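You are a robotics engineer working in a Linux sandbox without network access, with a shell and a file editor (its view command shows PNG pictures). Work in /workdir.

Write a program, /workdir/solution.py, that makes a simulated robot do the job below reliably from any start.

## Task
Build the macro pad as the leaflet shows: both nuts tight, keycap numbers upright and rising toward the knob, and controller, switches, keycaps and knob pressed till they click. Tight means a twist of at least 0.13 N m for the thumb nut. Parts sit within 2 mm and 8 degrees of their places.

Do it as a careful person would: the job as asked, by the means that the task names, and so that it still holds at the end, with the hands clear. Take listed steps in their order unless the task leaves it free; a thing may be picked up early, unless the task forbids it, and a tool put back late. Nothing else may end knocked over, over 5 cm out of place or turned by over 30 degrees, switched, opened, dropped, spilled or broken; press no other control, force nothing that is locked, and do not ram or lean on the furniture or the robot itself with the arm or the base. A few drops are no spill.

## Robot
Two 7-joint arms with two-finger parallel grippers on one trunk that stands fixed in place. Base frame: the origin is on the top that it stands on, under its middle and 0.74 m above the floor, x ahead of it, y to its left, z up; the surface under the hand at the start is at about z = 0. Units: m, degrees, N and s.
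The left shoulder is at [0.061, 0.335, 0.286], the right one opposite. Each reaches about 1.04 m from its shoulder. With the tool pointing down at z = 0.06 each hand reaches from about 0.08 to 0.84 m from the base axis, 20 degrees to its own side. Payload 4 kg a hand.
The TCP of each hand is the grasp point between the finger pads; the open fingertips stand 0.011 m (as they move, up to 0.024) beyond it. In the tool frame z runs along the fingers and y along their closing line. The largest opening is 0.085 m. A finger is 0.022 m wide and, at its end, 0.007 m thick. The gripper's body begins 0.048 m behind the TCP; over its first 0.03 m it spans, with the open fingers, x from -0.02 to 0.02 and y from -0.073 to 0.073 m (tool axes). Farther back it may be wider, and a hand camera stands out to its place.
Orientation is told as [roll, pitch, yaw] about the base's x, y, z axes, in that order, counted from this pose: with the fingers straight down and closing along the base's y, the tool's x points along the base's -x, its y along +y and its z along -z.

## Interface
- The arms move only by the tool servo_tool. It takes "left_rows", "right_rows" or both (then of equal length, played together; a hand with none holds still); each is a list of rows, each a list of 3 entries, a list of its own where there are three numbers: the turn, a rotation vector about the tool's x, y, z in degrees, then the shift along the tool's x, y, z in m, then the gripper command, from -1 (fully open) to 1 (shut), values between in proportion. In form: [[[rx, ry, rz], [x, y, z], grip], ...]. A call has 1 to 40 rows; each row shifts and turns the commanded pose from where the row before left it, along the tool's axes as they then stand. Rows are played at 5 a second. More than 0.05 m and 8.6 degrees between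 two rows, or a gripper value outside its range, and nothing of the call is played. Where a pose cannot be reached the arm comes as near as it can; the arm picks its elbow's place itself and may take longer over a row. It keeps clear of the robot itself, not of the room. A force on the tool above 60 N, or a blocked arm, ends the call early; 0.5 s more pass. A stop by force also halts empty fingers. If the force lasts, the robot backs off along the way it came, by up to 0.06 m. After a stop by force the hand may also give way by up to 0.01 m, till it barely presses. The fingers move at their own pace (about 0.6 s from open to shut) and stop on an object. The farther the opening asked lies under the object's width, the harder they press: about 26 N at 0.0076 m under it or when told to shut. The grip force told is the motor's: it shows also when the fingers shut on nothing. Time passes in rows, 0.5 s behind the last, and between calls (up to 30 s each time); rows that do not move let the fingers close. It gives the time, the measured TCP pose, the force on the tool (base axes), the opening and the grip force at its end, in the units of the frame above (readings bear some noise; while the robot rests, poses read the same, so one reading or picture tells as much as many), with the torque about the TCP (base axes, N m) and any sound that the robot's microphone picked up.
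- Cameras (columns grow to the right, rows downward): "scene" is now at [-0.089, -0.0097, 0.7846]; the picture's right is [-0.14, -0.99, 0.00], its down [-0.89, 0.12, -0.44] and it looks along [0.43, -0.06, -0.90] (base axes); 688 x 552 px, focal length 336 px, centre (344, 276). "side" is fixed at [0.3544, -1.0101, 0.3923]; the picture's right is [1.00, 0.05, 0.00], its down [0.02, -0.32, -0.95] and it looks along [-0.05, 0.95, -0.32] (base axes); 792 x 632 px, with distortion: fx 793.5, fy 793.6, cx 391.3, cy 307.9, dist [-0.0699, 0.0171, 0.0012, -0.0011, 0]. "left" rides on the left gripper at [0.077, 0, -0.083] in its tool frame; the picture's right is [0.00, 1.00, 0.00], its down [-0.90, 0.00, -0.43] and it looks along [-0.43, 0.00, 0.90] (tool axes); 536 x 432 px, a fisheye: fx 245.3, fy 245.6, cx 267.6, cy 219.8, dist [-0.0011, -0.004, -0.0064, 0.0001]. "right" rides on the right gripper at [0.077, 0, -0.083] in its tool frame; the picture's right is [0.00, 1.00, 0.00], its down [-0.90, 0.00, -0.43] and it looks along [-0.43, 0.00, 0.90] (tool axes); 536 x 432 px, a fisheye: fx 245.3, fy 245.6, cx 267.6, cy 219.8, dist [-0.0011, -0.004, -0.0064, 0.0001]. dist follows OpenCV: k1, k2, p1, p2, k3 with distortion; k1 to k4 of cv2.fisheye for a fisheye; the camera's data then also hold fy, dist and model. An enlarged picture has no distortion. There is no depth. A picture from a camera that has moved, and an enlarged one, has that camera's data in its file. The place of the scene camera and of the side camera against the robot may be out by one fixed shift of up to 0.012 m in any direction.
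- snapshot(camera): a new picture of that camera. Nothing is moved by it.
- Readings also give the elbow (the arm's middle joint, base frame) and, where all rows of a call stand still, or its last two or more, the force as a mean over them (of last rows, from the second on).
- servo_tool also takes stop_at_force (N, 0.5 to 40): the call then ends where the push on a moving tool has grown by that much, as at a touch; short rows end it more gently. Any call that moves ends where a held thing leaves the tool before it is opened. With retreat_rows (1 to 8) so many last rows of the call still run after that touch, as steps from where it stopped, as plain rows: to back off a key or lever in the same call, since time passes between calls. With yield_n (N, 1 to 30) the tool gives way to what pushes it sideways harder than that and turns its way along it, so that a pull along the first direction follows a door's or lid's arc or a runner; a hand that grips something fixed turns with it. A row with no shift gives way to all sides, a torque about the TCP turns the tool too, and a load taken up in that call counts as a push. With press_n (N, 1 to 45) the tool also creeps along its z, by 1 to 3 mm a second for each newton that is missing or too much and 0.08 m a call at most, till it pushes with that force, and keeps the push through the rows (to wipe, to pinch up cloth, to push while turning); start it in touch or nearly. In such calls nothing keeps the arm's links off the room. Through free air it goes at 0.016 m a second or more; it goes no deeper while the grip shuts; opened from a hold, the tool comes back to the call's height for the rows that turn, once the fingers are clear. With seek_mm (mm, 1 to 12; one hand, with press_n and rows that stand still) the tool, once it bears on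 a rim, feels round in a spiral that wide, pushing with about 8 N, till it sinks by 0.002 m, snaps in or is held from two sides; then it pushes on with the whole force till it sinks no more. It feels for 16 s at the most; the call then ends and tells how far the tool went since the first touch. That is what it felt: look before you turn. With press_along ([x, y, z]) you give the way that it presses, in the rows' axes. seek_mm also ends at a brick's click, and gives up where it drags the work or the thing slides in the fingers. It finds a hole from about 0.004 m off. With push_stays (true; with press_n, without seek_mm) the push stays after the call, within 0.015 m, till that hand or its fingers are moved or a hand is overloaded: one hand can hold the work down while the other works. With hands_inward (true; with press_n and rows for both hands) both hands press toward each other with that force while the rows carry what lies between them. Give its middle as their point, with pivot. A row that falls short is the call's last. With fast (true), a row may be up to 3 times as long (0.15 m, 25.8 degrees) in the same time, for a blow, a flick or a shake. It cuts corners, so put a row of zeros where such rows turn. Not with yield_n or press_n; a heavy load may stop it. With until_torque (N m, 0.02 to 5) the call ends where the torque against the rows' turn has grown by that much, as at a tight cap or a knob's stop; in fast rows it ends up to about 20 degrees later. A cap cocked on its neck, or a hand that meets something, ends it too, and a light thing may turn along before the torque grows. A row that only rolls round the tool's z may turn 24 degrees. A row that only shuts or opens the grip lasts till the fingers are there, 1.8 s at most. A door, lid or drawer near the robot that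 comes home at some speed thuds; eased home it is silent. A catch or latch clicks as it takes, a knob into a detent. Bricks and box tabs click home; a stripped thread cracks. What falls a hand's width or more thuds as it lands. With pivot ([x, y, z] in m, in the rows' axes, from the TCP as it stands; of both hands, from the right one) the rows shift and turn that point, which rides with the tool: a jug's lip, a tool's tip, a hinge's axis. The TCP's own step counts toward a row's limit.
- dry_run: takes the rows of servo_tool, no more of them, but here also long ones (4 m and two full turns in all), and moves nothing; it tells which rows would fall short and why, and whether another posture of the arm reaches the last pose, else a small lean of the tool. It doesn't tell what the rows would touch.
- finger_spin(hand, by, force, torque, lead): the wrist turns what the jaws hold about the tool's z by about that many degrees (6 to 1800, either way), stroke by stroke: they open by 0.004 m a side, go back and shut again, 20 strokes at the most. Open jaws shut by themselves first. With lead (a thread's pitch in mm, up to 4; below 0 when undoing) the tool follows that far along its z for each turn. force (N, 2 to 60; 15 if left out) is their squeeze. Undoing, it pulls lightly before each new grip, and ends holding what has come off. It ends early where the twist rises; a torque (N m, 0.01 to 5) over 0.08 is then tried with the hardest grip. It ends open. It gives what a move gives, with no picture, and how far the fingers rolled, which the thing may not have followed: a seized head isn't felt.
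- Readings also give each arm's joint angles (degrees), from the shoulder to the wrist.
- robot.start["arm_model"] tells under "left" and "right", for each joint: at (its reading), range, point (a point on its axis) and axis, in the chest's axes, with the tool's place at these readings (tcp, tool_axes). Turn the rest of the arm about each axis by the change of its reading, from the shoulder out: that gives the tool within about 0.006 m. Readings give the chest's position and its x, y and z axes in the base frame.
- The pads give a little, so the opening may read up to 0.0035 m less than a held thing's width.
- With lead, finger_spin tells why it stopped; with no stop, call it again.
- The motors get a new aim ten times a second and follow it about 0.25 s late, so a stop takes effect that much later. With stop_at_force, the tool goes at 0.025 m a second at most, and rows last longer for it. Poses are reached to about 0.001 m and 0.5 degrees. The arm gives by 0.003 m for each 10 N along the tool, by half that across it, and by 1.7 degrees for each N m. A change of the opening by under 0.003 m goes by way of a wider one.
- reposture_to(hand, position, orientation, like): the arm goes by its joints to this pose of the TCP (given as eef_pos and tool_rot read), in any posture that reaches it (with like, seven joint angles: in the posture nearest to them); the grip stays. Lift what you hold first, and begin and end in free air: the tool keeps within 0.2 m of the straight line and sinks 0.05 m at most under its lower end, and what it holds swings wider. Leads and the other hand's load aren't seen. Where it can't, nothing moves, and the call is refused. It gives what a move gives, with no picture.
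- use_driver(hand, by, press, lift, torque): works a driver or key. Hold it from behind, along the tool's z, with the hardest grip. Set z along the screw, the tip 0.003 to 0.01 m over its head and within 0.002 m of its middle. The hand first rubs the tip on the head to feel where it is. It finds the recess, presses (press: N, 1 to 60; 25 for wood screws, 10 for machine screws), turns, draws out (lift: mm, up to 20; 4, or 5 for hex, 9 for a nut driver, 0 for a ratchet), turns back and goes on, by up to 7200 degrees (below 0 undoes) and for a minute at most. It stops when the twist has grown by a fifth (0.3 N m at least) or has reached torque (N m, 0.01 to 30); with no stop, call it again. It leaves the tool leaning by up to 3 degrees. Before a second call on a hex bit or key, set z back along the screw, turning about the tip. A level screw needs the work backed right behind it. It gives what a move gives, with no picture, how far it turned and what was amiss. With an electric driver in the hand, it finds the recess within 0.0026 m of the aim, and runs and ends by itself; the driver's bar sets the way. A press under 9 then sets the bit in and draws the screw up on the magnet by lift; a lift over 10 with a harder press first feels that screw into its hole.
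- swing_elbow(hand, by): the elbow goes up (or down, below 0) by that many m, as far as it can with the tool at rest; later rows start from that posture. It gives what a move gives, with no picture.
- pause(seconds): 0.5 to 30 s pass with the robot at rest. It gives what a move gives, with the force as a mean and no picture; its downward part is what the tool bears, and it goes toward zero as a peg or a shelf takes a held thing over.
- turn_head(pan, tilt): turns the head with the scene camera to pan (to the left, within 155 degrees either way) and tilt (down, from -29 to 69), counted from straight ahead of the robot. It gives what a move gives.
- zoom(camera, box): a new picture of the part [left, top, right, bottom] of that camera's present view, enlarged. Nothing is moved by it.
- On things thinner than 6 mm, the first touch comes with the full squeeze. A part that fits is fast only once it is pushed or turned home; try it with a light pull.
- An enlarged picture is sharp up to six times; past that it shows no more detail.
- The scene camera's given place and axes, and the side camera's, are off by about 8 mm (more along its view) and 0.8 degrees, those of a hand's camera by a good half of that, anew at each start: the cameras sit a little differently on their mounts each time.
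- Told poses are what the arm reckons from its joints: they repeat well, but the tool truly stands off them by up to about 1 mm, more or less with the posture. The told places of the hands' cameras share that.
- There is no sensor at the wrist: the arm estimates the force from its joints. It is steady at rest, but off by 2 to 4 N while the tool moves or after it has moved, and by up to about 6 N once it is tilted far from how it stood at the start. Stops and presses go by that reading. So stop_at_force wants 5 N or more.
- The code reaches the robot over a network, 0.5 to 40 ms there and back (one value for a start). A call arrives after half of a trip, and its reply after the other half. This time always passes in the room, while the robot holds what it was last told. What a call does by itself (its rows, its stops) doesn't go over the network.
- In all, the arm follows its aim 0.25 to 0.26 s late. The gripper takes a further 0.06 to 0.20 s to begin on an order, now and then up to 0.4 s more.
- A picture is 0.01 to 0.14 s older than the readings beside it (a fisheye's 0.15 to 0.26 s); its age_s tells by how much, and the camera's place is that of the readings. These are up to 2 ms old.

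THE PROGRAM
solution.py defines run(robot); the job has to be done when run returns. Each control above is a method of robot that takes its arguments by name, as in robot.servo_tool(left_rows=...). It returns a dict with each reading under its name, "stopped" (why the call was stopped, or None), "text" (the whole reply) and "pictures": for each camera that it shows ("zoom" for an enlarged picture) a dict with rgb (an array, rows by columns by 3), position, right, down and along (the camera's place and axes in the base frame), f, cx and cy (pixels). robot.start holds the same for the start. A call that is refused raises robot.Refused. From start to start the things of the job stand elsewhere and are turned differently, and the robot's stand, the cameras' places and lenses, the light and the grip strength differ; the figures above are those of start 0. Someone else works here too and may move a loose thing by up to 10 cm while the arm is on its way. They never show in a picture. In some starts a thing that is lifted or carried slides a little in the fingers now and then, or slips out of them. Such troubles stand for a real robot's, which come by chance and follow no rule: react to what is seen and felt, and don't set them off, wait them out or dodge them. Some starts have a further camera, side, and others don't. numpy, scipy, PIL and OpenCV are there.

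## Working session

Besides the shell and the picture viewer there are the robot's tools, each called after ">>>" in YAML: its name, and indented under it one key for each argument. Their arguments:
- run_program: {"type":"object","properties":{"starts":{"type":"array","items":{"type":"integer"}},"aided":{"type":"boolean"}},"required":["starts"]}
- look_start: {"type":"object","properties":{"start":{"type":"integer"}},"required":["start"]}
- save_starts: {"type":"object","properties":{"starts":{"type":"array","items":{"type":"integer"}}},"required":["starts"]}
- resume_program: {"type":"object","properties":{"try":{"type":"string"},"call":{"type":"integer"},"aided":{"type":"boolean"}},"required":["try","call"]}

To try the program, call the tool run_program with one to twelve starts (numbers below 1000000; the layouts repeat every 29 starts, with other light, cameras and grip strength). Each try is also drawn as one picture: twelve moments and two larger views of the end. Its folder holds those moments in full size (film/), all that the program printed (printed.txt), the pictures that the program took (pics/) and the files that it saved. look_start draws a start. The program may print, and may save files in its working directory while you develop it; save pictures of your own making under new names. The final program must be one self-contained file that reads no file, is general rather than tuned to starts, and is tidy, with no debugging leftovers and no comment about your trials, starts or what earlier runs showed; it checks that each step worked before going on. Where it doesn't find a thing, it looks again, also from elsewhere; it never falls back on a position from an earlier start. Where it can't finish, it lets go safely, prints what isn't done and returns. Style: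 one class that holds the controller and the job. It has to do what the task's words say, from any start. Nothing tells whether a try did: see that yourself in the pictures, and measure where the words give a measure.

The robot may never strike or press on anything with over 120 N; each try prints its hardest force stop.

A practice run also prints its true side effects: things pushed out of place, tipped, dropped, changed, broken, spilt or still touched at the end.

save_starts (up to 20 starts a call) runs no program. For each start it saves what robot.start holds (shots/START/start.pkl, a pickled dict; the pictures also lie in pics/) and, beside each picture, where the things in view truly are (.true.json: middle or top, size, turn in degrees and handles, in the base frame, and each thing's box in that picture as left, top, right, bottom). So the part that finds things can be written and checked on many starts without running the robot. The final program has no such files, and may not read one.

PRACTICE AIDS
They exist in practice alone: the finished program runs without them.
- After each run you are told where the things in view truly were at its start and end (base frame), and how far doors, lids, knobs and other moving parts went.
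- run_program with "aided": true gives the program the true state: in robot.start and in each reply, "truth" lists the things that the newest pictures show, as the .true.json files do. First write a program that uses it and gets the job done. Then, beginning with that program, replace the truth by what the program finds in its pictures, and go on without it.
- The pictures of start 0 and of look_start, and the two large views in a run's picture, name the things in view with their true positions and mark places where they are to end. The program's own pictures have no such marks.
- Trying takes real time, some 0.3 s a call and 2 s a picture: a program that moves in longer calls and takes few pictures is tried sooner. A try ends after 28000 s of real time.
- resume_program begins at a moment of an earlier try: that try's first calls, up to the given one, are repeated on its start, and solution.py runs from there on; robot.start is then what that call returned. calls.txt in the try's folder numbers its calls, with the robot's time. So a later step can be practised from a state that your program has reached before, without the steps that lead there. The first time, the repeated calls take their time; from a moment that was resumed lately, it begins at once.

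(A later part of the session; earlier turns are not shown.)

View /workdir/pics/m0.png

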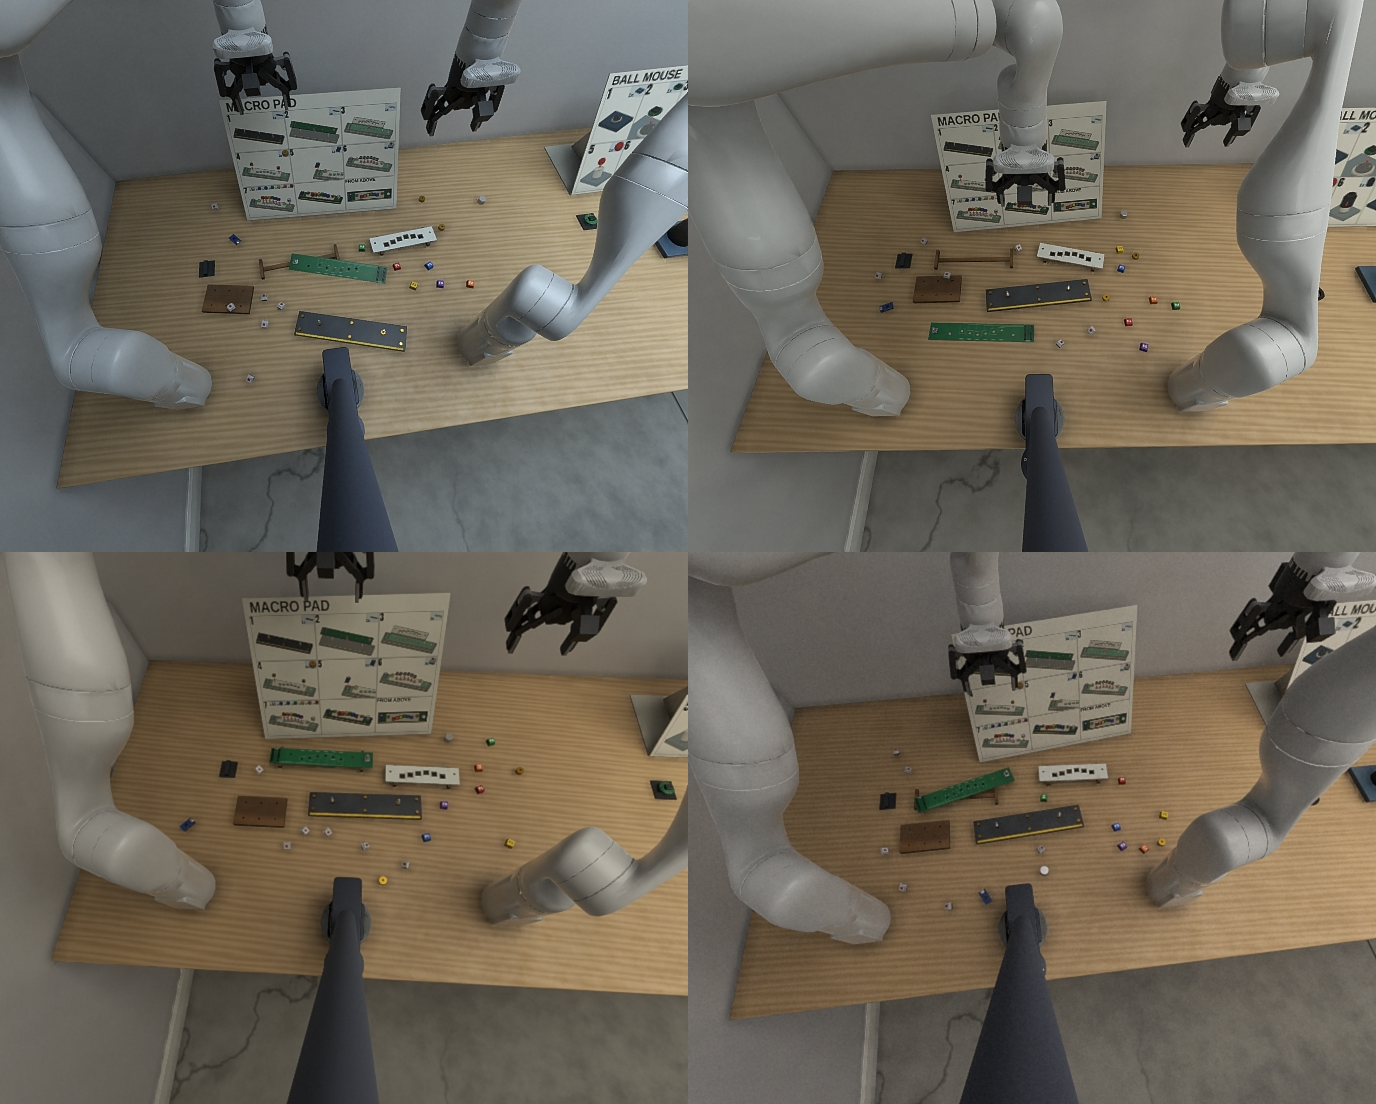

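View /workdir/pics/m4.png

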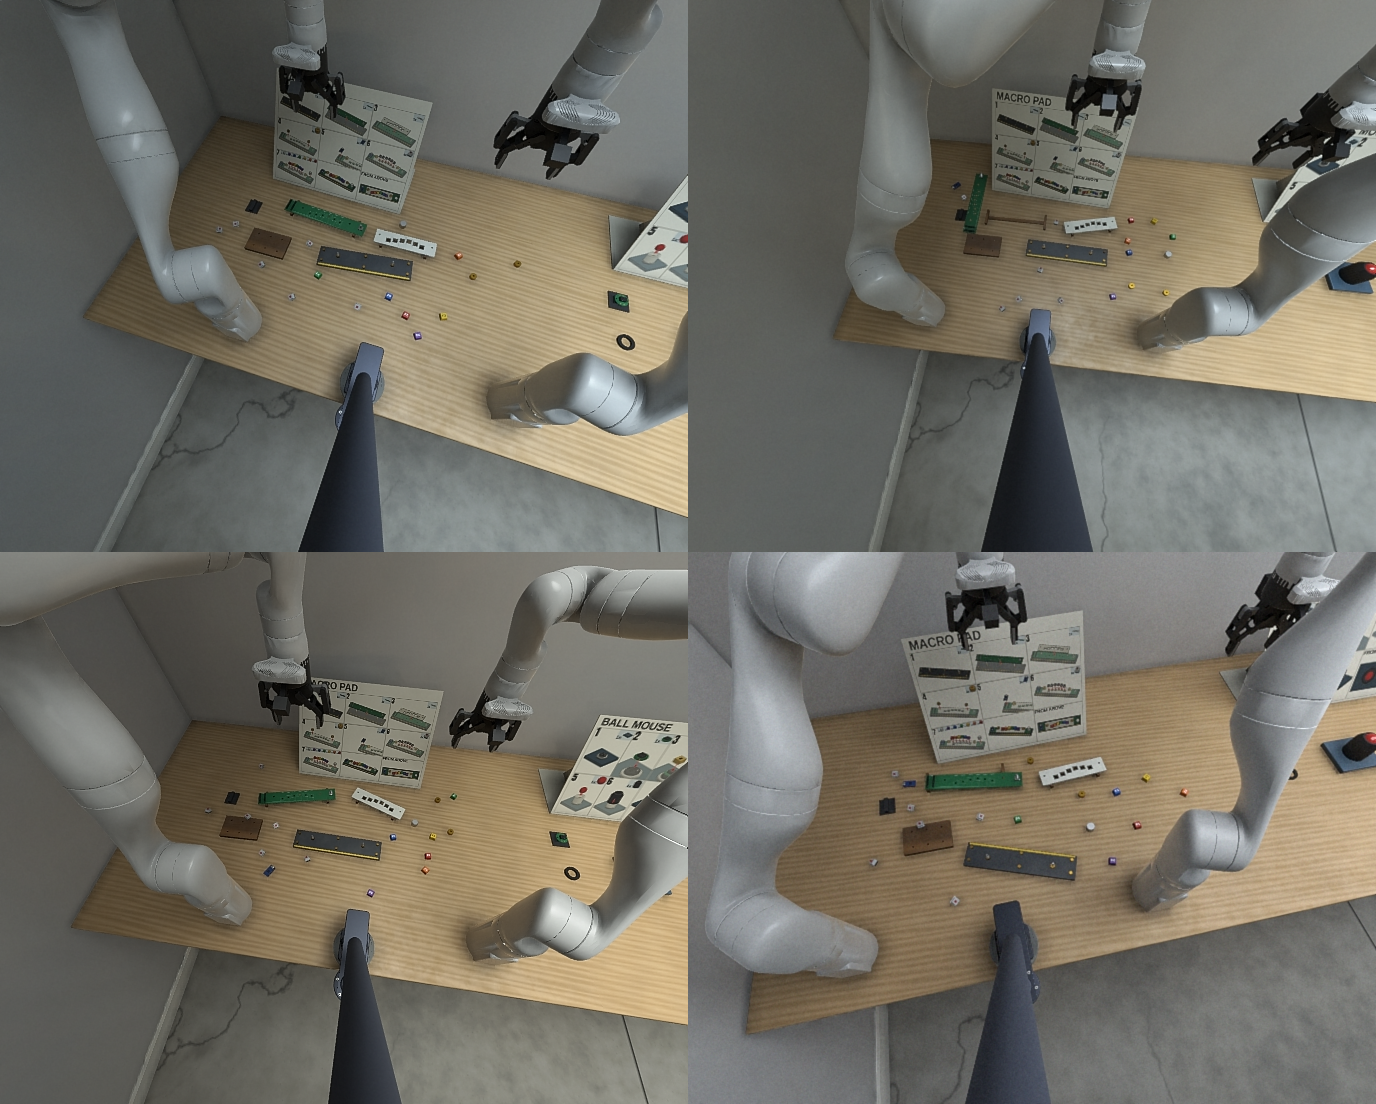

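```bash
cd /workdir; cat > summ.py <<'EOF'
import json,sys,glob,numpy as np,pickle
allp={}
for s in sorted(int(x.split('/')[1]) for x in glob.glob('shots/*')):
    seen={}
    for f in sorted(glob.glob(f'shots/{s}/pics/*.true.json')):
        for t in json.load(open(f))['things']:
            seen[(t['name'],tuple(t['centre']))]=t
    line=f'{s:2d} '
    for t in seen.values():
        allp.setdefault(t['name'],[]).append(t['centre']+[t['yaw'],t['tilt']])
        if t['name'] in('macro pad base','circuit board','switch plate'):
            line+=f"| {t['name'].split()[-1]} {t['centre']} {t['yaw']:.0f} t{t['tilt']} "
        elif (t['name']=='key switch' and (t['tilt']!=31 or t['centre'][2]!=0.008)) or (t['name']!='key switch' and (t['tilt']!=0 or t['centre'][2]!=0.006)):
            line+=f"| {t['name']} z{t['centre'][2]} t{t['tilt']}"
    st=pickle.load(open(f'shots/{s}/start.pkl','rb'))
    print(line, len(seen), 'side' in st['pictures'])
for k,v in allp.items():
    v=np.array(v); print(k,len(v),v.min(0),v.max(0))
for s in sorted(int(x.split('/')[1]) for x in glob.glob('shots/*')):
    st=pickle.load(open(f'shots/{s}/start.pkl','rb'))
    p=st['pictures']
    print(s,st['left_eef_pos'],st['right_eef_pos'],st['left_tool_rot'],st['head pan, tilt'],p['scene']['position'],p['scene']['f'],p['left']['f'],p['left'].get('model'),p['left']['rgb'].shape,st['arm_model']['left']['point'][0],st['chest position'])
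EOF
python3 summ.py
```

```text
 0 | base [0.133, -0.042, 0.017] -107 t0 | board [0.299, -0.033, 0.018] 73 t17 | plate [0.359, -0.217, 0.014] -86 t0 | key switch z0.02 t0 16 True
 1 | base [0.292, -0.004, 0.017] -84 t0 | board [0.199, 0.134, 0.011] 88 t0 | plate [0.403, -0.092, 0.014] -103 t0 | key switch z0.02 t0 16 True
 2 | base [0.269, -0.031, 0.017] -89 t0 | board [0.39, 0.079, 0.023] -90 t0 | plate [0.353, -0.165, 0.014] -90 t0  16 True
 3 | base [0.247, -0.039, 0.017] -87 t0 | board [0.358, 0.11, 0.023] -75 t0 | plate [0.375, -0.168, 0.014] -94 t0  16 True
 4 | base [0.311, 0.078, 0.017] -84 t0 | board [0.423, 0.23, 0.023] -95 t0 | plate [0.403, -0.015, 0.014] -90 t0  16 True
 5 | base [0.296, -0.065, 0.017] -92 t0 | board [0.462, 0.265, 0.013] 0 t6 | plate [0.404, -0.137, 0.014] -77 t0  16 True
 6 | base [0.281, 0.083, 0.017] -91 t0 | board [0.434, 0.241, 0.023] -77 t0 | plate [0.444, -0.025, 0.014] -112 t0 | key switch z0.02 t0 16 True
 7 | base [0.188, -0.049, 0.017] 70 t0 | board [0.429, 0.028, 0.023] -99 t0 | plate [0.404, -0.23, 0.014] -86 t0 | key switch z0.02 t0 16 True
 8 | base [0.22, 0.137, 0.017] 7 t0 | board [0.399, 0.169, 0.023] -90 t0 | plate [0.4, -0.106, 0.014] -79 t0 | key switch z0.02 t0 16 True
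 9 | base [0.292, 0.124, 0.017] -94 t0 | board [0.372, 0.279, 0.023] -90 t0 | plate [0.408, 0.013, 0.014] -102 t0  16 True
10 | base [0.178, -0.138, 0.017] -27 t0 | board [0.403, -0.035, 0.023] -90 t0 | plate [0.411, -0.327, 0.014] -93 t0  16 True
11 | base [0.29, -0.007, 0.017] -89 t0 | board [0.418, 0.175, 0.023] -93 t0 | plate [0.422, -0.163, 0.014] -91 t0  16 True
12 | base [0.185, 0.079, 0.017] -90 t0 | board [0.464, 0.441, 0.011] -2 t0 | plate [0.356, 0.056, 0.014] -82 t0  16 True
13 | base [0.246, 0.064, 0.017] 88 t0 | board [0.421, 0.305, 0.021] 93 t2 | plate [0.388, 0.01, 0.014] -92 t0  16 True
14 | base [0.264, 0.093, 0.017] -94 t0 | board [0.353, 0.215, 0.023] -90 t0 | plate [0.38, -0.087, 0.014] -103 t0 | key switch z0.017 t0 16 True
15 | base [0.204, 0.033, 0.017] 9 t0 | board [0.428, 0.261, 0.023] -81 t0 | plate [0.403, -0.043, 0.014] -95 t0  16 True
16 | base [0.202, 0.21, 0.017] 171 t0 | board [0.381, 0.343, 0.023] -92 t3 | plate [0.411, 0.036, 0.014] -103 t0  16 True
17 | base [0.253, 0.078, 0.017] -93 t0 | board [0.353, 0.215, 0.023] -90 t0 | plate [0.358, -0.08, 0.014] -78 t0  16 True
18 | base [0.146, 0.086, 0.017] 70 t0 | board [0.384, 0.177, 0.023] -95 t0 | plate [0.327, -0.067, 0.014] -69 t0  16 True
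19 | base [0.309, 0.012, 0.017] -86 t0 | board [0.396, 0.161, 0.023] -88 t0 | plate [0.431, -0.087, 0.014] -87 t0 | key switch z0.007 t110 16 True
macro pad base 20 [ 1.33e-01 -1.38e-01  1.70e-02 -1.07e+02  0.00e+00] [3.11e-01 2.10e-01 1.70e-02 1.71e+02 0.00e+00]
circuit board 20 [ 1.99e-01 -3.50e-02  1.10e-02 -9.90e+01  0.00e+00] [4.64e-01 4.41e-01 2.30e-02 9.30e+01 1.70e+01]
switch plate 20 [ 3.27e-01 -3.27e-01  1.40e-02 -1.12e+02  0.00e+00] [ 4.44e-01  5.60e-02  1.40e-02 -6.90e+01  0.00e+00]
thumb nut 40 [ 2.00e-02 -4.84e-01  6.00e-03 -1.79e+02  0.00e+00] [6.29e-01 1.46e-01 6.00e-03 1.78e+02 0.00e+00]
blue controller 20 [ 8.20e-02  7.60e-02  6.00e-03 -1.72e+02  0.00e+00] [5.33e-01 5.86e-01 6.00e-03 1.30e+02 0.00e+00]
key switch 119 [ 5.60e-02 -2.77e-01  7.00e-03 -1.80e+02  0.00e+00] [5.79e-01 5.66e-01 2.00e-02 1.79e+02 1.10e+02]
red keycap 20 [ 1.85e-01 -4.76e-01  6.00e-03 -1.20e+02  0.00e+00] [ 4.45e-01  2.20e-02  6.00e-03 -5.00e+01  0.00e+00]
orange keycap 20 [ 1.39e-01 -5.00e-01  6.00e-03 -1.59e+02  0.00e+00] [4.21e-01 1.55e-01 6.00e-03 1.62e+02 0.00e+00]
yellow keycap 20 [ 1.87e-01 -5.07e-01  6.00e-03 -1.23e+02  0.00e+00] [ 4.5e-01 -9.5e-02  6.0e-03 -5.3e+01  0.0e+00]
green keycap 20 [ 9.80e-02 -4.60e-01  6.00e-03 -1.79e+02  0.00e+00] [5.35e-01 1.91e-01 6.00e-03 1.69e+02 0.00e+00]
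blue keycap 1 [ 3.51e-01 -1.05e-01  6.00e-03 -7.50e+01  0.00e+00] [ 3.51e-01 -1.05e-01  6.00e-03 -7.50e+01  0.00e+00]
0 [0.537, 0.0792, 0.3164] [0.4521, -0.3033, 0.2859] [-0.1, 0.1, -0.1] [-7.8, 64.1] [-0.089  -0.0097  0.7846] 335.5 245.3 fisheye (432, 536, 3) [0.06, 0.33, -0.1283] [-0.0002, 0.0, 0.2858]
1 [0.3756, 0.0197, 0.2694] [0.5671, -0.3992, 0.2406] [0.0, 0.0, 0.0] [0.0, 61.5] [-8.440e-02  1.000e-04  7.879e-01] 344.5 245.3 fisheye (432, 536, 3) [0.06, 0.33, -0.1283] [0.0, -0.0002, 0.2857]
2 [0.5407, 0.0532, 0.3199] [0.4464, -0.3092, 0.3056] [0.0, 0.0, 0.0] [3.1, 68.8] [-0.096   0.0035  0.7791] 357.5 245.3 fisheye (432, 536, 3) [0.06, 0.33, -0.1283] [-0.0002, -0.0001, 0.2858]
3 [0.4599, 0.0132, 0.2408] [0.3969, -0.4854, 0.3259] [0.0, -0.1, -0.1] [-6.8, 66.0] [-0.0918 -0.0082  0.7823] 352.8 245.3 fisheye (432, 536, 3) [0.06, 0.33, -0.1283] [0.0001, 0.0001, 0.2858]
4 [0.5297, 0.2771, 0.276] [0.4218, -0.1825, 0.3365] [0.0, 0.1, -0.1] [17.2, 65.0] [-0.093   0.0208  0.7835] 313.7 245.3 fisheye (432, 536, 3) [0.06, 0.33, -0.1283] [0.0001, 0.0001, 0.2858]
5 [0.4529, -0.0791, 0.3453] [0.4283, -0.5065, 0.3085] [0.0, 0.0, 0.0] [6.2, 68.8] [-0.0963  0.0069  0.779 ] 261.7 245.3 fisheye (432, 536, 3) [0.06, 0.33, -0.1283] [0.0001, -0.0001, 0.2858]
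6 [0.4197, 0.1882, 0.3348] [0.4886, -0.238, 0.2548] [0.0, 0.0, 0.0] [8.0, 61.6] [-0.0853  0.0105  0.7877] 283.0 245.3 fisheye (432, 536, 3) [0.06, 0.33, -0.1283] [-0.0, -0.0002, 0.2856]
7 [0.5389, -0.064, 0.3193] [0.473, -0.6182, 0.2688] [0.0, 0.1, 0.0] [-11.0, 64.3] [-0.09   -0.0136  0.7844] 351.0 245.3 fisheye (432, 536, 3) [0.06, 0.33, -0.1283] [-0.0001, 0.0, 0.2857]
8 [0.4428, 0.124, 0.3133] [0.5205, -0.2643, 0.2778] [0.0, 0.0, 0.0] [-12.9, 63.7] [-0.0896 -0.0162  0.7851] 256.9 245.3 fisheye (432, 536, 3) [0.06, 0.33, -0.1283] [-0.0001, 0.0, 0.2857]
9 [0.4913, 0.4114, 0.292] [0.4454, -0.1141, 0.3013] [0.0, 0.0, 0.0] [14.3, 65.3] [-0.0925  0.0172  0.7831] 357.4 245.3 fisheye (432, 536, 3) [0.06, 0.33, -0.1283] [0.0, -0.0, 0.2859]
10 [0.3759, -0.0167, 0.2753] [0.41, -0.4739, 0.3285] [0.1, 0.1, 0.0] [-18.9, 64.6] [-0.093  -0.0229  0.7839] 331.6 245.3 fisheye (432, 536, 3) [0.06, 0.33, -0.1283] [-0.0001, 0.0001, 0.2858]
11 [0.5429, -0.016, 0.3158] [0.5411, -0.4729, 0.2471] [0.0, 0.0, 0.0] [8.7, 63.1] [-0.0877  0.0111  0.7858] 331.6 245.3 fisheye (432, 536, 3) [0.06, 0.33, -0.1283] [-0.0001, -0.0, 0.2858]
12 [0.4635, 0.2843, 0.3026] [0.4353, -0.1495, 0.3473] [0.0, -0.1, 0.0] [20.5, 67.8] [-0.0985  0.023   0.7801] 311.4 245.3 fisheye (432, 536, 3) [0.06, 0.33, -0.1283] [-0.0002, -0.0001, 0.2859]
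13 [0.4995, 0.2142, 0.248] [0.4707, -0.272, 0.2624] [0.0, 0.0, 0.0] [5.0, 68.8] [-0.0962  0.0056  0.779 ] 277.9 245.3 fisheye (432, 536, 3) [0.06, 0.33, -0.1283] [-0.0001, 0.0001, 0.2858]
14 [0.4251, 0.1758, 0.2933] [0.5003, -0.2129, 0.3007] [0.0, -0.1, 0.0] [5.7, 68.8] [-0.0963  0.0063  0.779 ] 273.4 245.3 fisheye (432, 536, 3) [0.06, 0.33, -0.1283] [-0.0001, -0.0001, 0.2858]
15 [0.4306, 0.161, 0.292] [0.4702, -0.2729, 0.3367] [0.0, 0.0, 0.0] [10.1, 58.8] [-0.0815  0.014   0.7916] 323.0 245.3 fisheye (432, 536, 3) [0.06, 0.33, -0.1283] [0.0001, -0.0001, 0.2857]
16 [0.5057, 0.3831, 0.3111] [0.3752, -0.0292, 0.3213] [0.0, -0.1, 0.0] [12.5, 66.2] [-0.0934  0.0148  0.7819] 308.9 245.3 fisheye (432, 536, 3) [0.06, 0.33, -0.1283] [-0.0, 0.0001, 0.2856]
17 [0.4453, 0.1148, 0.2643] [0.4952, -0.3076, 0.2785] [0.0, 0.0, 0.0] [3.7, 64.3] [-0.0889  0.0046  0.7843] 287.5 245.3 fisheye (432, 536, 3) [0.06, 0.33, -0.1283] [0.0001, -0.0002, 0.2858]
18 [0.4345, 0.1506, 0.2915] [0.4891, -0.2368, 0.3184] [0.0, 0.0, 0.0] [6.3, 67.1] [-0.0936  0.0074  0.781 ] 296.1 245.3 fisheye (432, 536, 3) [0.06, 0.33, -0.1283] [0.0002, -0.0001, 0.2858]
19 [0.4449, 0.1164, 0.2573] [0.5365, -0.2875, 0.237] [0.0, -0.1, -0.1] [5.5, 62.6] [-0.0864  0.0071  0.7864] 271.9 245.3 fisheye (432, 536, 3) [0.06, 0.33, -0.1283] [-0.0001, 0.0, 0.2859]
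```

View /workdir/pics/m8.png

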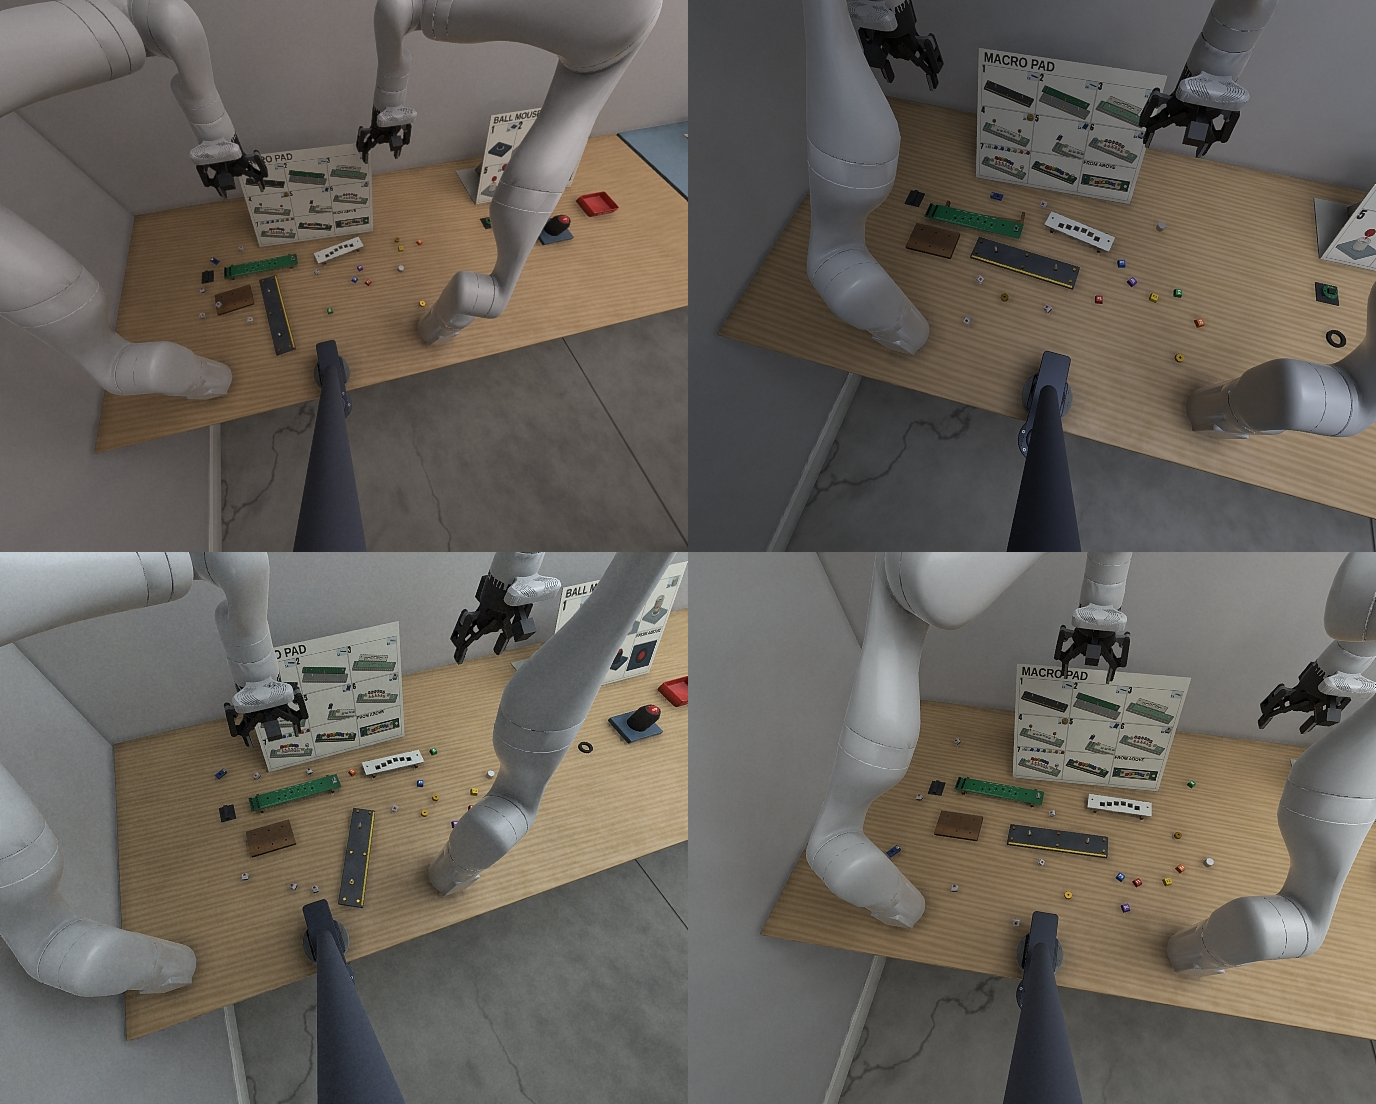

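View /workdir/pics/m12.png

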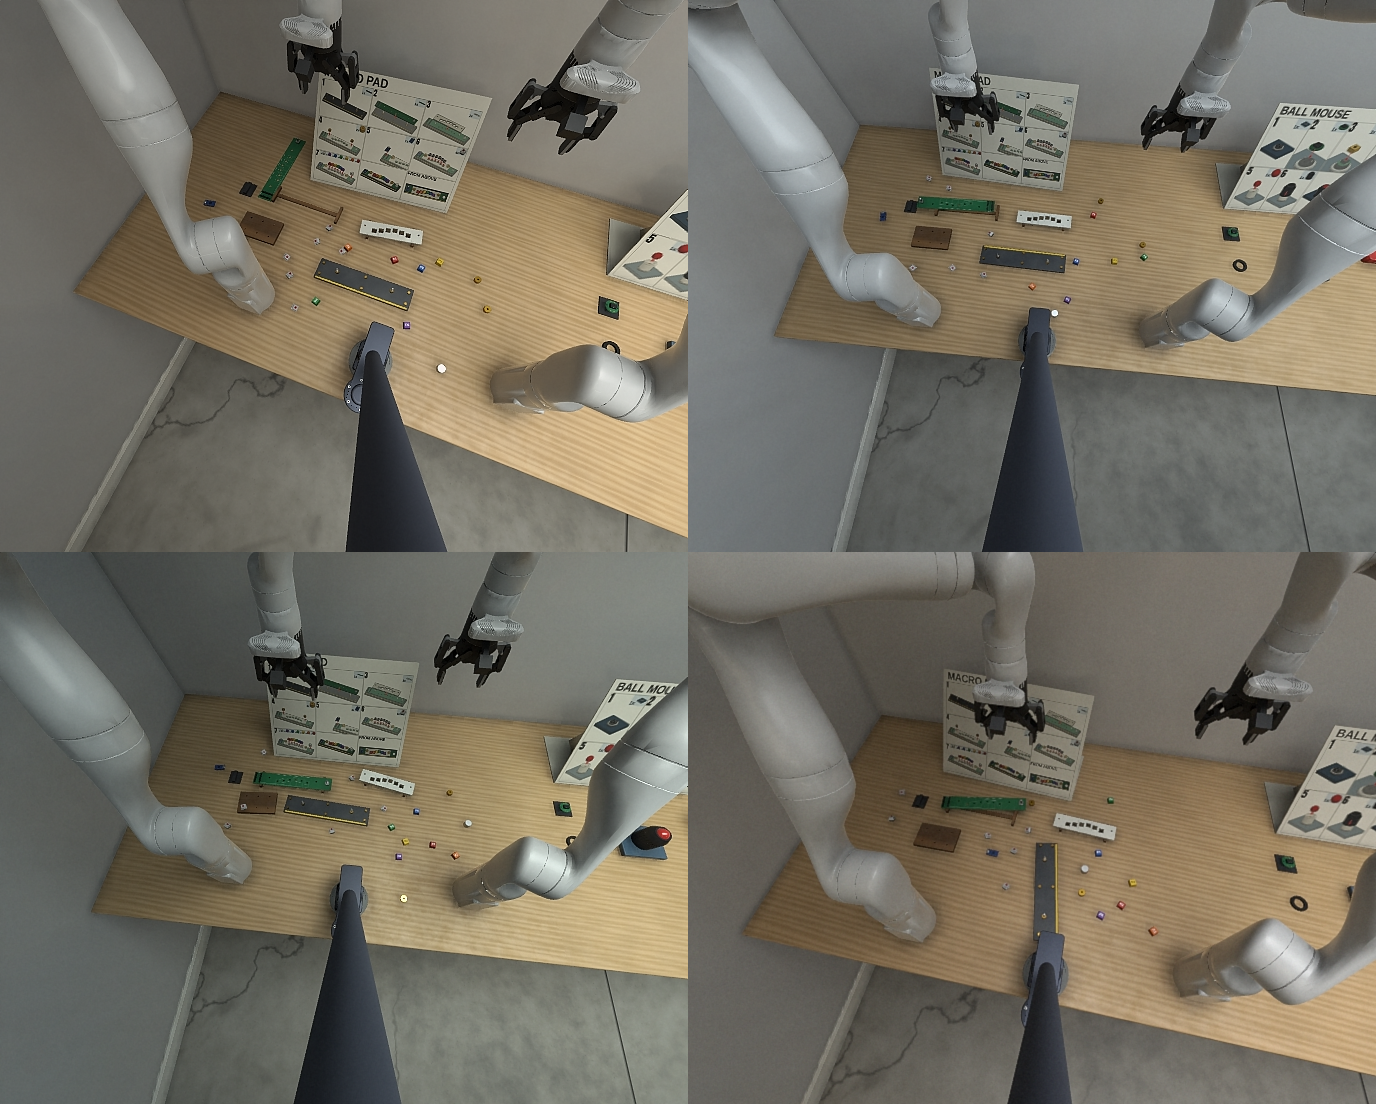

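View /workdir/pics/m16.png

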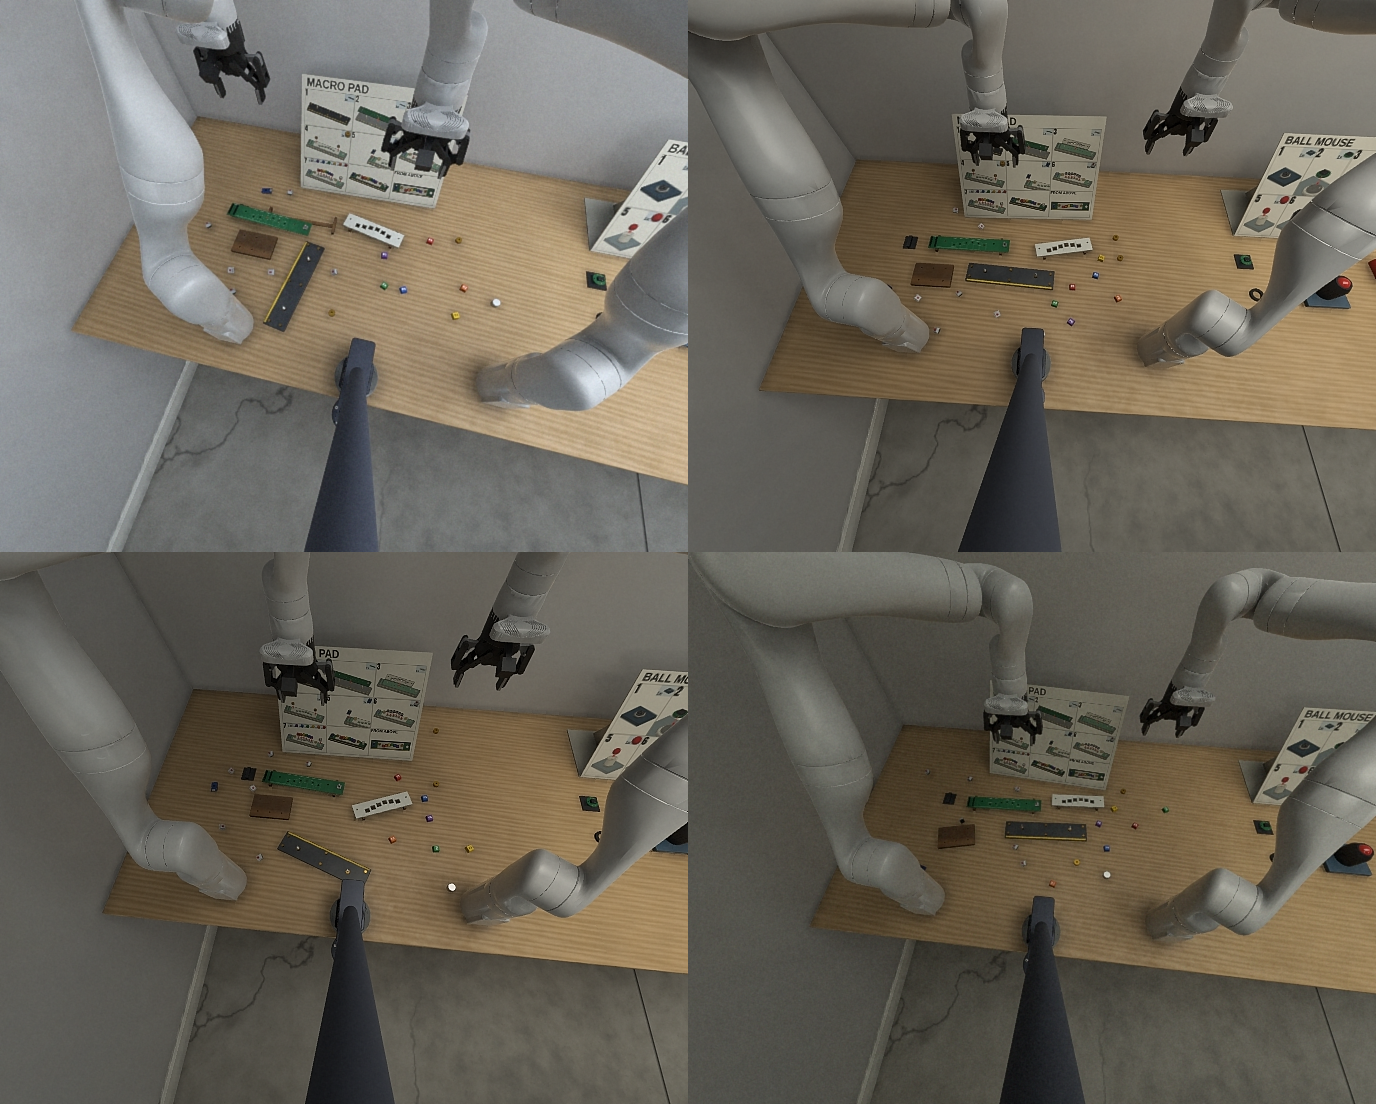

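```bash
cd /workdir; mkdir -p dev; cat > devlib.py <<'EOF'
import numpy as np, time, pickle
from scipy.spatial.transform import Rotation as Rot
R0=np.diag([-1.,1,-1])
def rotz(d): return Rot.from_euler('z',d,degrees=True).as_matrix()
def rpy(r): return Rot.from_euler('xyz',r,degrees=True).as_matrix()@R0
def down(yaw,pitch=0,roll=0): return rpy([roll,pitch,yaw])
CAM=np.array([0.077,0,-0.083])
class Dev:
    def __init__(s,robot):
        s.r=robot; s.last=robot.start; s.grip={'left':-1,'right':-1}
    def pose(s,h):
        return np.array(s.last[h+'_eef_pos']), rpy(s.last[h+'_tool_rot'])
    def rows(s,h,p,R,grip=None,step=0.04,ang=8.0,n=None):
        p0,Ra=s.pose(h)
        g=s.grip[h] if grip is None else grip
        s.grip[h]=g
        rv=Rot.from_matrix(Ra.T@R).as_rotvec()
        if n is None: n=max(1,int(np.ceil(np.linalg.norm(p-p0)/step)),int(np.ceil(np.degrees(np.linalg.norm(rv))/ang)))
        out=[]
        for i in range(n):
            Ri=Ra@Rot.from_rotvec(rv*i/n).as_matrix()
            out.append([np.degrees(rv/n).tolist(),(Ri.T@(p-p0)/n).tolist(),float(g)])
        return out
    def move(s,h,p,R=None,grip=None,step=0.04,ang=8.0,hold=0,**kw):
        p=np.array(p,float)
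        if R is None: R=s.pose(h)[1]
        rows=s.rows(h,p,R,grip,step,ang)
        rows+= [[[0,0,0],[0,0,0],rows[-1][2]]]*hold
        t=time.time()
        while rows:
            s.last=s.r.servo_tool(**{h+'_rows':rows[:40]},**kw); rows=rows[40:]
        q,Q=s.pose(h)
        print(f"move {h} t={s.last['t']} real={time.time()-t:.1f} err={np.round((q-p)*1000,1)} ang={np.degrees(Rot.from_matrix(Q.T@R).magnitude()):.2f} F={s.last[h+'_wrist_force']} w={s.last[h+'_width']} gf={s.last[h+'_grasp_force']} stop={s.last['stopped']} j={s.last[h+'_joint angles']}")
        return s.last
    def zoom_at(s,h,P,k=6):
        p,R=s.pose(h)
        d=R.T@(np.array(P)-p)-CAM
        x=d[1]; y=-0.9026*d[0]-0.4304*d[2]; z=-0.4304*d[0]+0.9026*d[2]
        r=np.hypot(x,y)+1e-12; th=np.arctan2(r,z)
        u=267.6+245.3*th*x/r; v=219.8+245.6*th*y/r
        w,hh=536/k/2,432/k/2
        u=np.clip(u,w,536-w); v=np.clip(v,hh,432-hh)
        t=time.time()
        r=s.r.zoom(camera=h,box=[int(round(u-w)),int(round(v-hh)),int(round(u+w)),int(round(v+hh))])
        print('zoom',round(time.time()-t,1),'s')
        return r
EOF
cat > solution.py <<'EOF'
import sys,os; sys.path.insert(0,'/workdir')
from devlib import *
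def run(robot):
    print(os.getcwd(), os.cpu_count())
    d=Dev(robot)
    T=robot.start['truth']
    def get(n,i=0): return [t for t in T if t['name']==n][i]
    r=d.move('left',[0.35,0.1,0.3],down(0)); print(r['text']); print(r['pictures'].keys())
    sw=get('key switch',1); P=np.array(sw['centre'])
    for yaw in (0,-60,60):
        d.move('left',P+[0,0,0.05],down(yaw))
        r=d.zoom_at('left',P); print(r['text'],{k:v for k,v in r['pictures']['zoom'].items() if k!='rgb'})
    r=robot.snapshot(camera='left'); print(r['text'])
    d.move('left',P+[0,0,0.15],down(0))
    for P in ([0.39,0.17,0.015],[0.39,0.08,0.015],[0.39,-0.01,0.015],[0.203,0.372,0.006]):
        P=np.array(P)
        d.move('left',P+[0,0,0.15],down(0))
        d.move('left',P+[0,0,0.05],down(0))
        d.zoom_at('left',P,3 if P[0]>0.3 else 6)
        d.move('left',P+[0,0,0.15],down(0))
    for P in ([0.269,-0.11,0.015],[0.353,-0.2,0.015],[0.38,-0.402,0.006],[0.326,-0.303,0.006]):
        P=np.array(P)
        d.move('right',P+[0,0,0.15],down(0))
        d.move('right',P+[0,0,0.05],down(0))
        d.zoom_at('right',P,3 if P[2]>0.01 else 6)
        d.move('right',P+[0,0,0.15],down(0))
EOF
```

```text
(no output)
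```

>>> run_program:
  starts: [2]
  aided: true

```text
start 2: the program ran to its end; ended at 53 s after 41 calls; force stops 0; side effects: none; picture: runs/003_start2/film.png
truly, at the start (base frame, m): macro pad base middle [0.269, -0.031, 0.017], turned -89.0 degrees; circuit board middle [0.39, 0.079, 0.023], turned -90.0 degrees; switch plate middle [0.353, -0.165, 0.014], turned -90.0 degrees; thumb nut middle [0.38, -0.402, 0.006], turned 149.0 degrees; thumb nut middle [0.094, -0.075, 0.006], turned -163.0 degrees; blue controller middle [0.203, 0.372, 0.006], turned -133.0 degrees; key switch middle [0.131, -0.124, 0.008], turned -101.0 degrees; key switch middle [0.2, 0.103, 0.008], turned 51.0 degrees; key switch middle [0.352, 0.229, 0.008], turned 49.0 degrees; key switch middle [0.162, 0.139, 0.008], turned 2.0 degrees; key switch middle [0.169, -0.035, 0.008], turned 113.0 degrees; key switch middle [0.199, 0.051, 0.008], turned 45.0 degrees; red keycap middle [0.326, -0.303, 0.006], turned -67.0 degrees; orange keycap middle [0.385, -0.305, 0.006], turned 6.0 degrees; yellow keycap middle [0.193, -0.358, 0.006], turned -113.0 degrees; green keycap middle [0.463, -0.342, 0.006], turned -71.0 degrees
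truly, at the end (base frame, m): macro pad base middle [0.269, -0.031, 0.017], turned -89.0 degrees; circuit board middle [0.39, 0.079, 0.023], turned -90.0 degrees; switch plate middle [0.353, -0.165, 0.014], turned -90.0 degrees; thumb nut middle [0.38, -0.402, 0.006], turned 149.0 degrees; thumb nut middle [0.094, -0.075, 0.006], turned -163.0 degrees; blue controller middle [0.203, 0.372, 0.006], turned -133.0 degrees; key switch middle [0.131, -0.124, 0.008], turned -101.0 degrees; key switch middle [0.2, 0.103, 0.008], turned 51.0 degrees; key switch middle [0.352, 0.229, 0.008], turned 49.0 degrees; key switch middle [0.162, 0.139, 0.008], turned 2.0 degrees; key switch middle [0.169, -0.035, 0.008], turned 113.0 degrees; key switch middle [0.199, 0.051, 0.008], turned 45.0 degrees; red keycap middle [0.326, -0.303, 0.006], turned -67.0 degrees; orange keycap middle [0.385, -0.305, 0.006], turned 6.0 degrees; yellow keycap middle [0.193, -0.358, 0.006], turned -113.0 degrees; green keycap middle [0.463, -0.342, 0.006], turned -71.0 degrees
manded pose is now the measured one j=[-34.3, 54.0, -108.2, 135.6, 52.9, 76.0, 78.6]
move left t=35.1 real=1.2 err=[  50.5 -130.7   86.4] ang=2.05 F=[1.1, 0.0, 0.6] w=0.0851 gf=0.0 stop=stopped in row 3 (left hand): the arm was blocked (upper arm on something outside); the commanded pose is now the measured one j=[-33.9, 54.3, -106.8, 138.8, 54.5, 74.2, 76.8]
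zoom 0.7 s
move left t=36.0 real=0.9 err=[  43.3 -114.   -11.8] ang=3.01 F=[1.7, -0.4, 0.8] w=0.0851 gf=0.1 stop=stopped in row 2 (left hand): the arm was blocked (upper arm on something outside); the commanded pose is now the measured one j=[-37.2, 54.4, -109.7, 140.7, 53.5, 75.0, 78.1]
move right t=38.1 real=1.6 err=[-0.7  0.2  0. ] ang=0.25 F=[1.1, -1.5, 0.2] w=0.0851 gf=0.1 stop=None j=[-7.6, 30.0, -74.4, 122.5, 36.3, 54.9, 92.4]
move right t=39.2 real=0.9 err=[0.5 0.7 0. ] ang=0.10 F=[1.6, -0.8, -1.1] w=0.0851 gf=0.1 stop=None j=[7.3, 39.1, -55.0, 130.1, 54.9, 39.1, 76.9]
zoom 0.9 s
move right t=40.3 real=0.8 err=[ 0.  -1.2  0.1] ang=0.33 F=[-0.4, -0.4, -3.0] w=0.0851 gf=0.0 stop=None j=[-8.5, 29.3, -74.1, 122.9, 35.6, 53.8, 93.9]
move right t=41.8 real=1.2 err=[ 0.2 -0.2  0. ] ang=0.36 F=[0.3, -0.4, -0.8] w=0.0851 gf=0.1 stop=None j=[-29.7, 34.9, -76.8, 119.7, 40.4, 58.4, 111.8]
move right t=43.0 real=0.9 err=[-0.4  0.5  0.1] ang=0.32 F=[0.5, 0.4, -0.3] w=0.0851 gf=0.0 stop=None j=[-16.4, 42.9, -59.0, 127.2, 57.6, 44.1, 97.0]
zoom 0.7 s
move right t=44.3 real=0.8 err=[-0.3 -0.6  0.2] ang=0.30 F=[-0.8, -0.9, 1.0] w=0.0851 gf=0.0 stop=None j=[-28.9, 33.7, -75.6, 119.9, 39.8, 57.9, 112.2]
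move right t=46.7 real=2.3 err=[ 0.7  1.1 -0.7] ang=0.22 F=[0.0, -0.4, -0.1] w=0.0851 gf=0.1 stop=None j=[-65.2, 41.9, -81.2, 119.3, 47.6, 62.9, 140.7]
move right t=48.7 real=1.2 err=[ 0.1 -1.4  0.5] ang=0.47 F=[0.2, 1.4, -0.4] w=0.0851 gf=0.0 stop=None j=[-56.1, 49.9, -65.4, 125.9, 63.9, 50.4, 128.6]
zoom 0.7 s
move right t=49.8 real=0.9 err=[-1.1  0.8  0. ] ang=0.58 F=[0.5, 0.4, -1.1] w=0.0851 gf=0.0 stop=None j=[-65.3, 41.3, -81.3, 119.9, 47.8, 62.6, 140.3]
move right t=50.9 real=0.8 err=[0.6 0.2 0.3] ang=0.54 F=[1.6, -1.4, -0.5] w=0.0851 gf=0.2 stop=None j=[-54.3, 33.1, -84.1, 129.0, 41.8, 55.3, 123.9]
move right t=52.2 real=0.8 err=[ 0.   1.2 -0.4] ang=0.68 F=[1.5, -0.3, 0.4] w=0.0851 gf=0.2 stop=None j=[-37.1, 41.9, -60.5, 136.8, 64.4, 39.4, 106.1]
zoom 0.7 s
move right t=53.3 real=0.7 err=[-0.6 -0.4  0.6] ang=0.22 F=[0.7, 0.7, -0.3] w=0.0851 gf=0.0 stop=None j=[-54.9, 32.1, -83.6, 129.2, 40.8, 54.4, 125.8]
```

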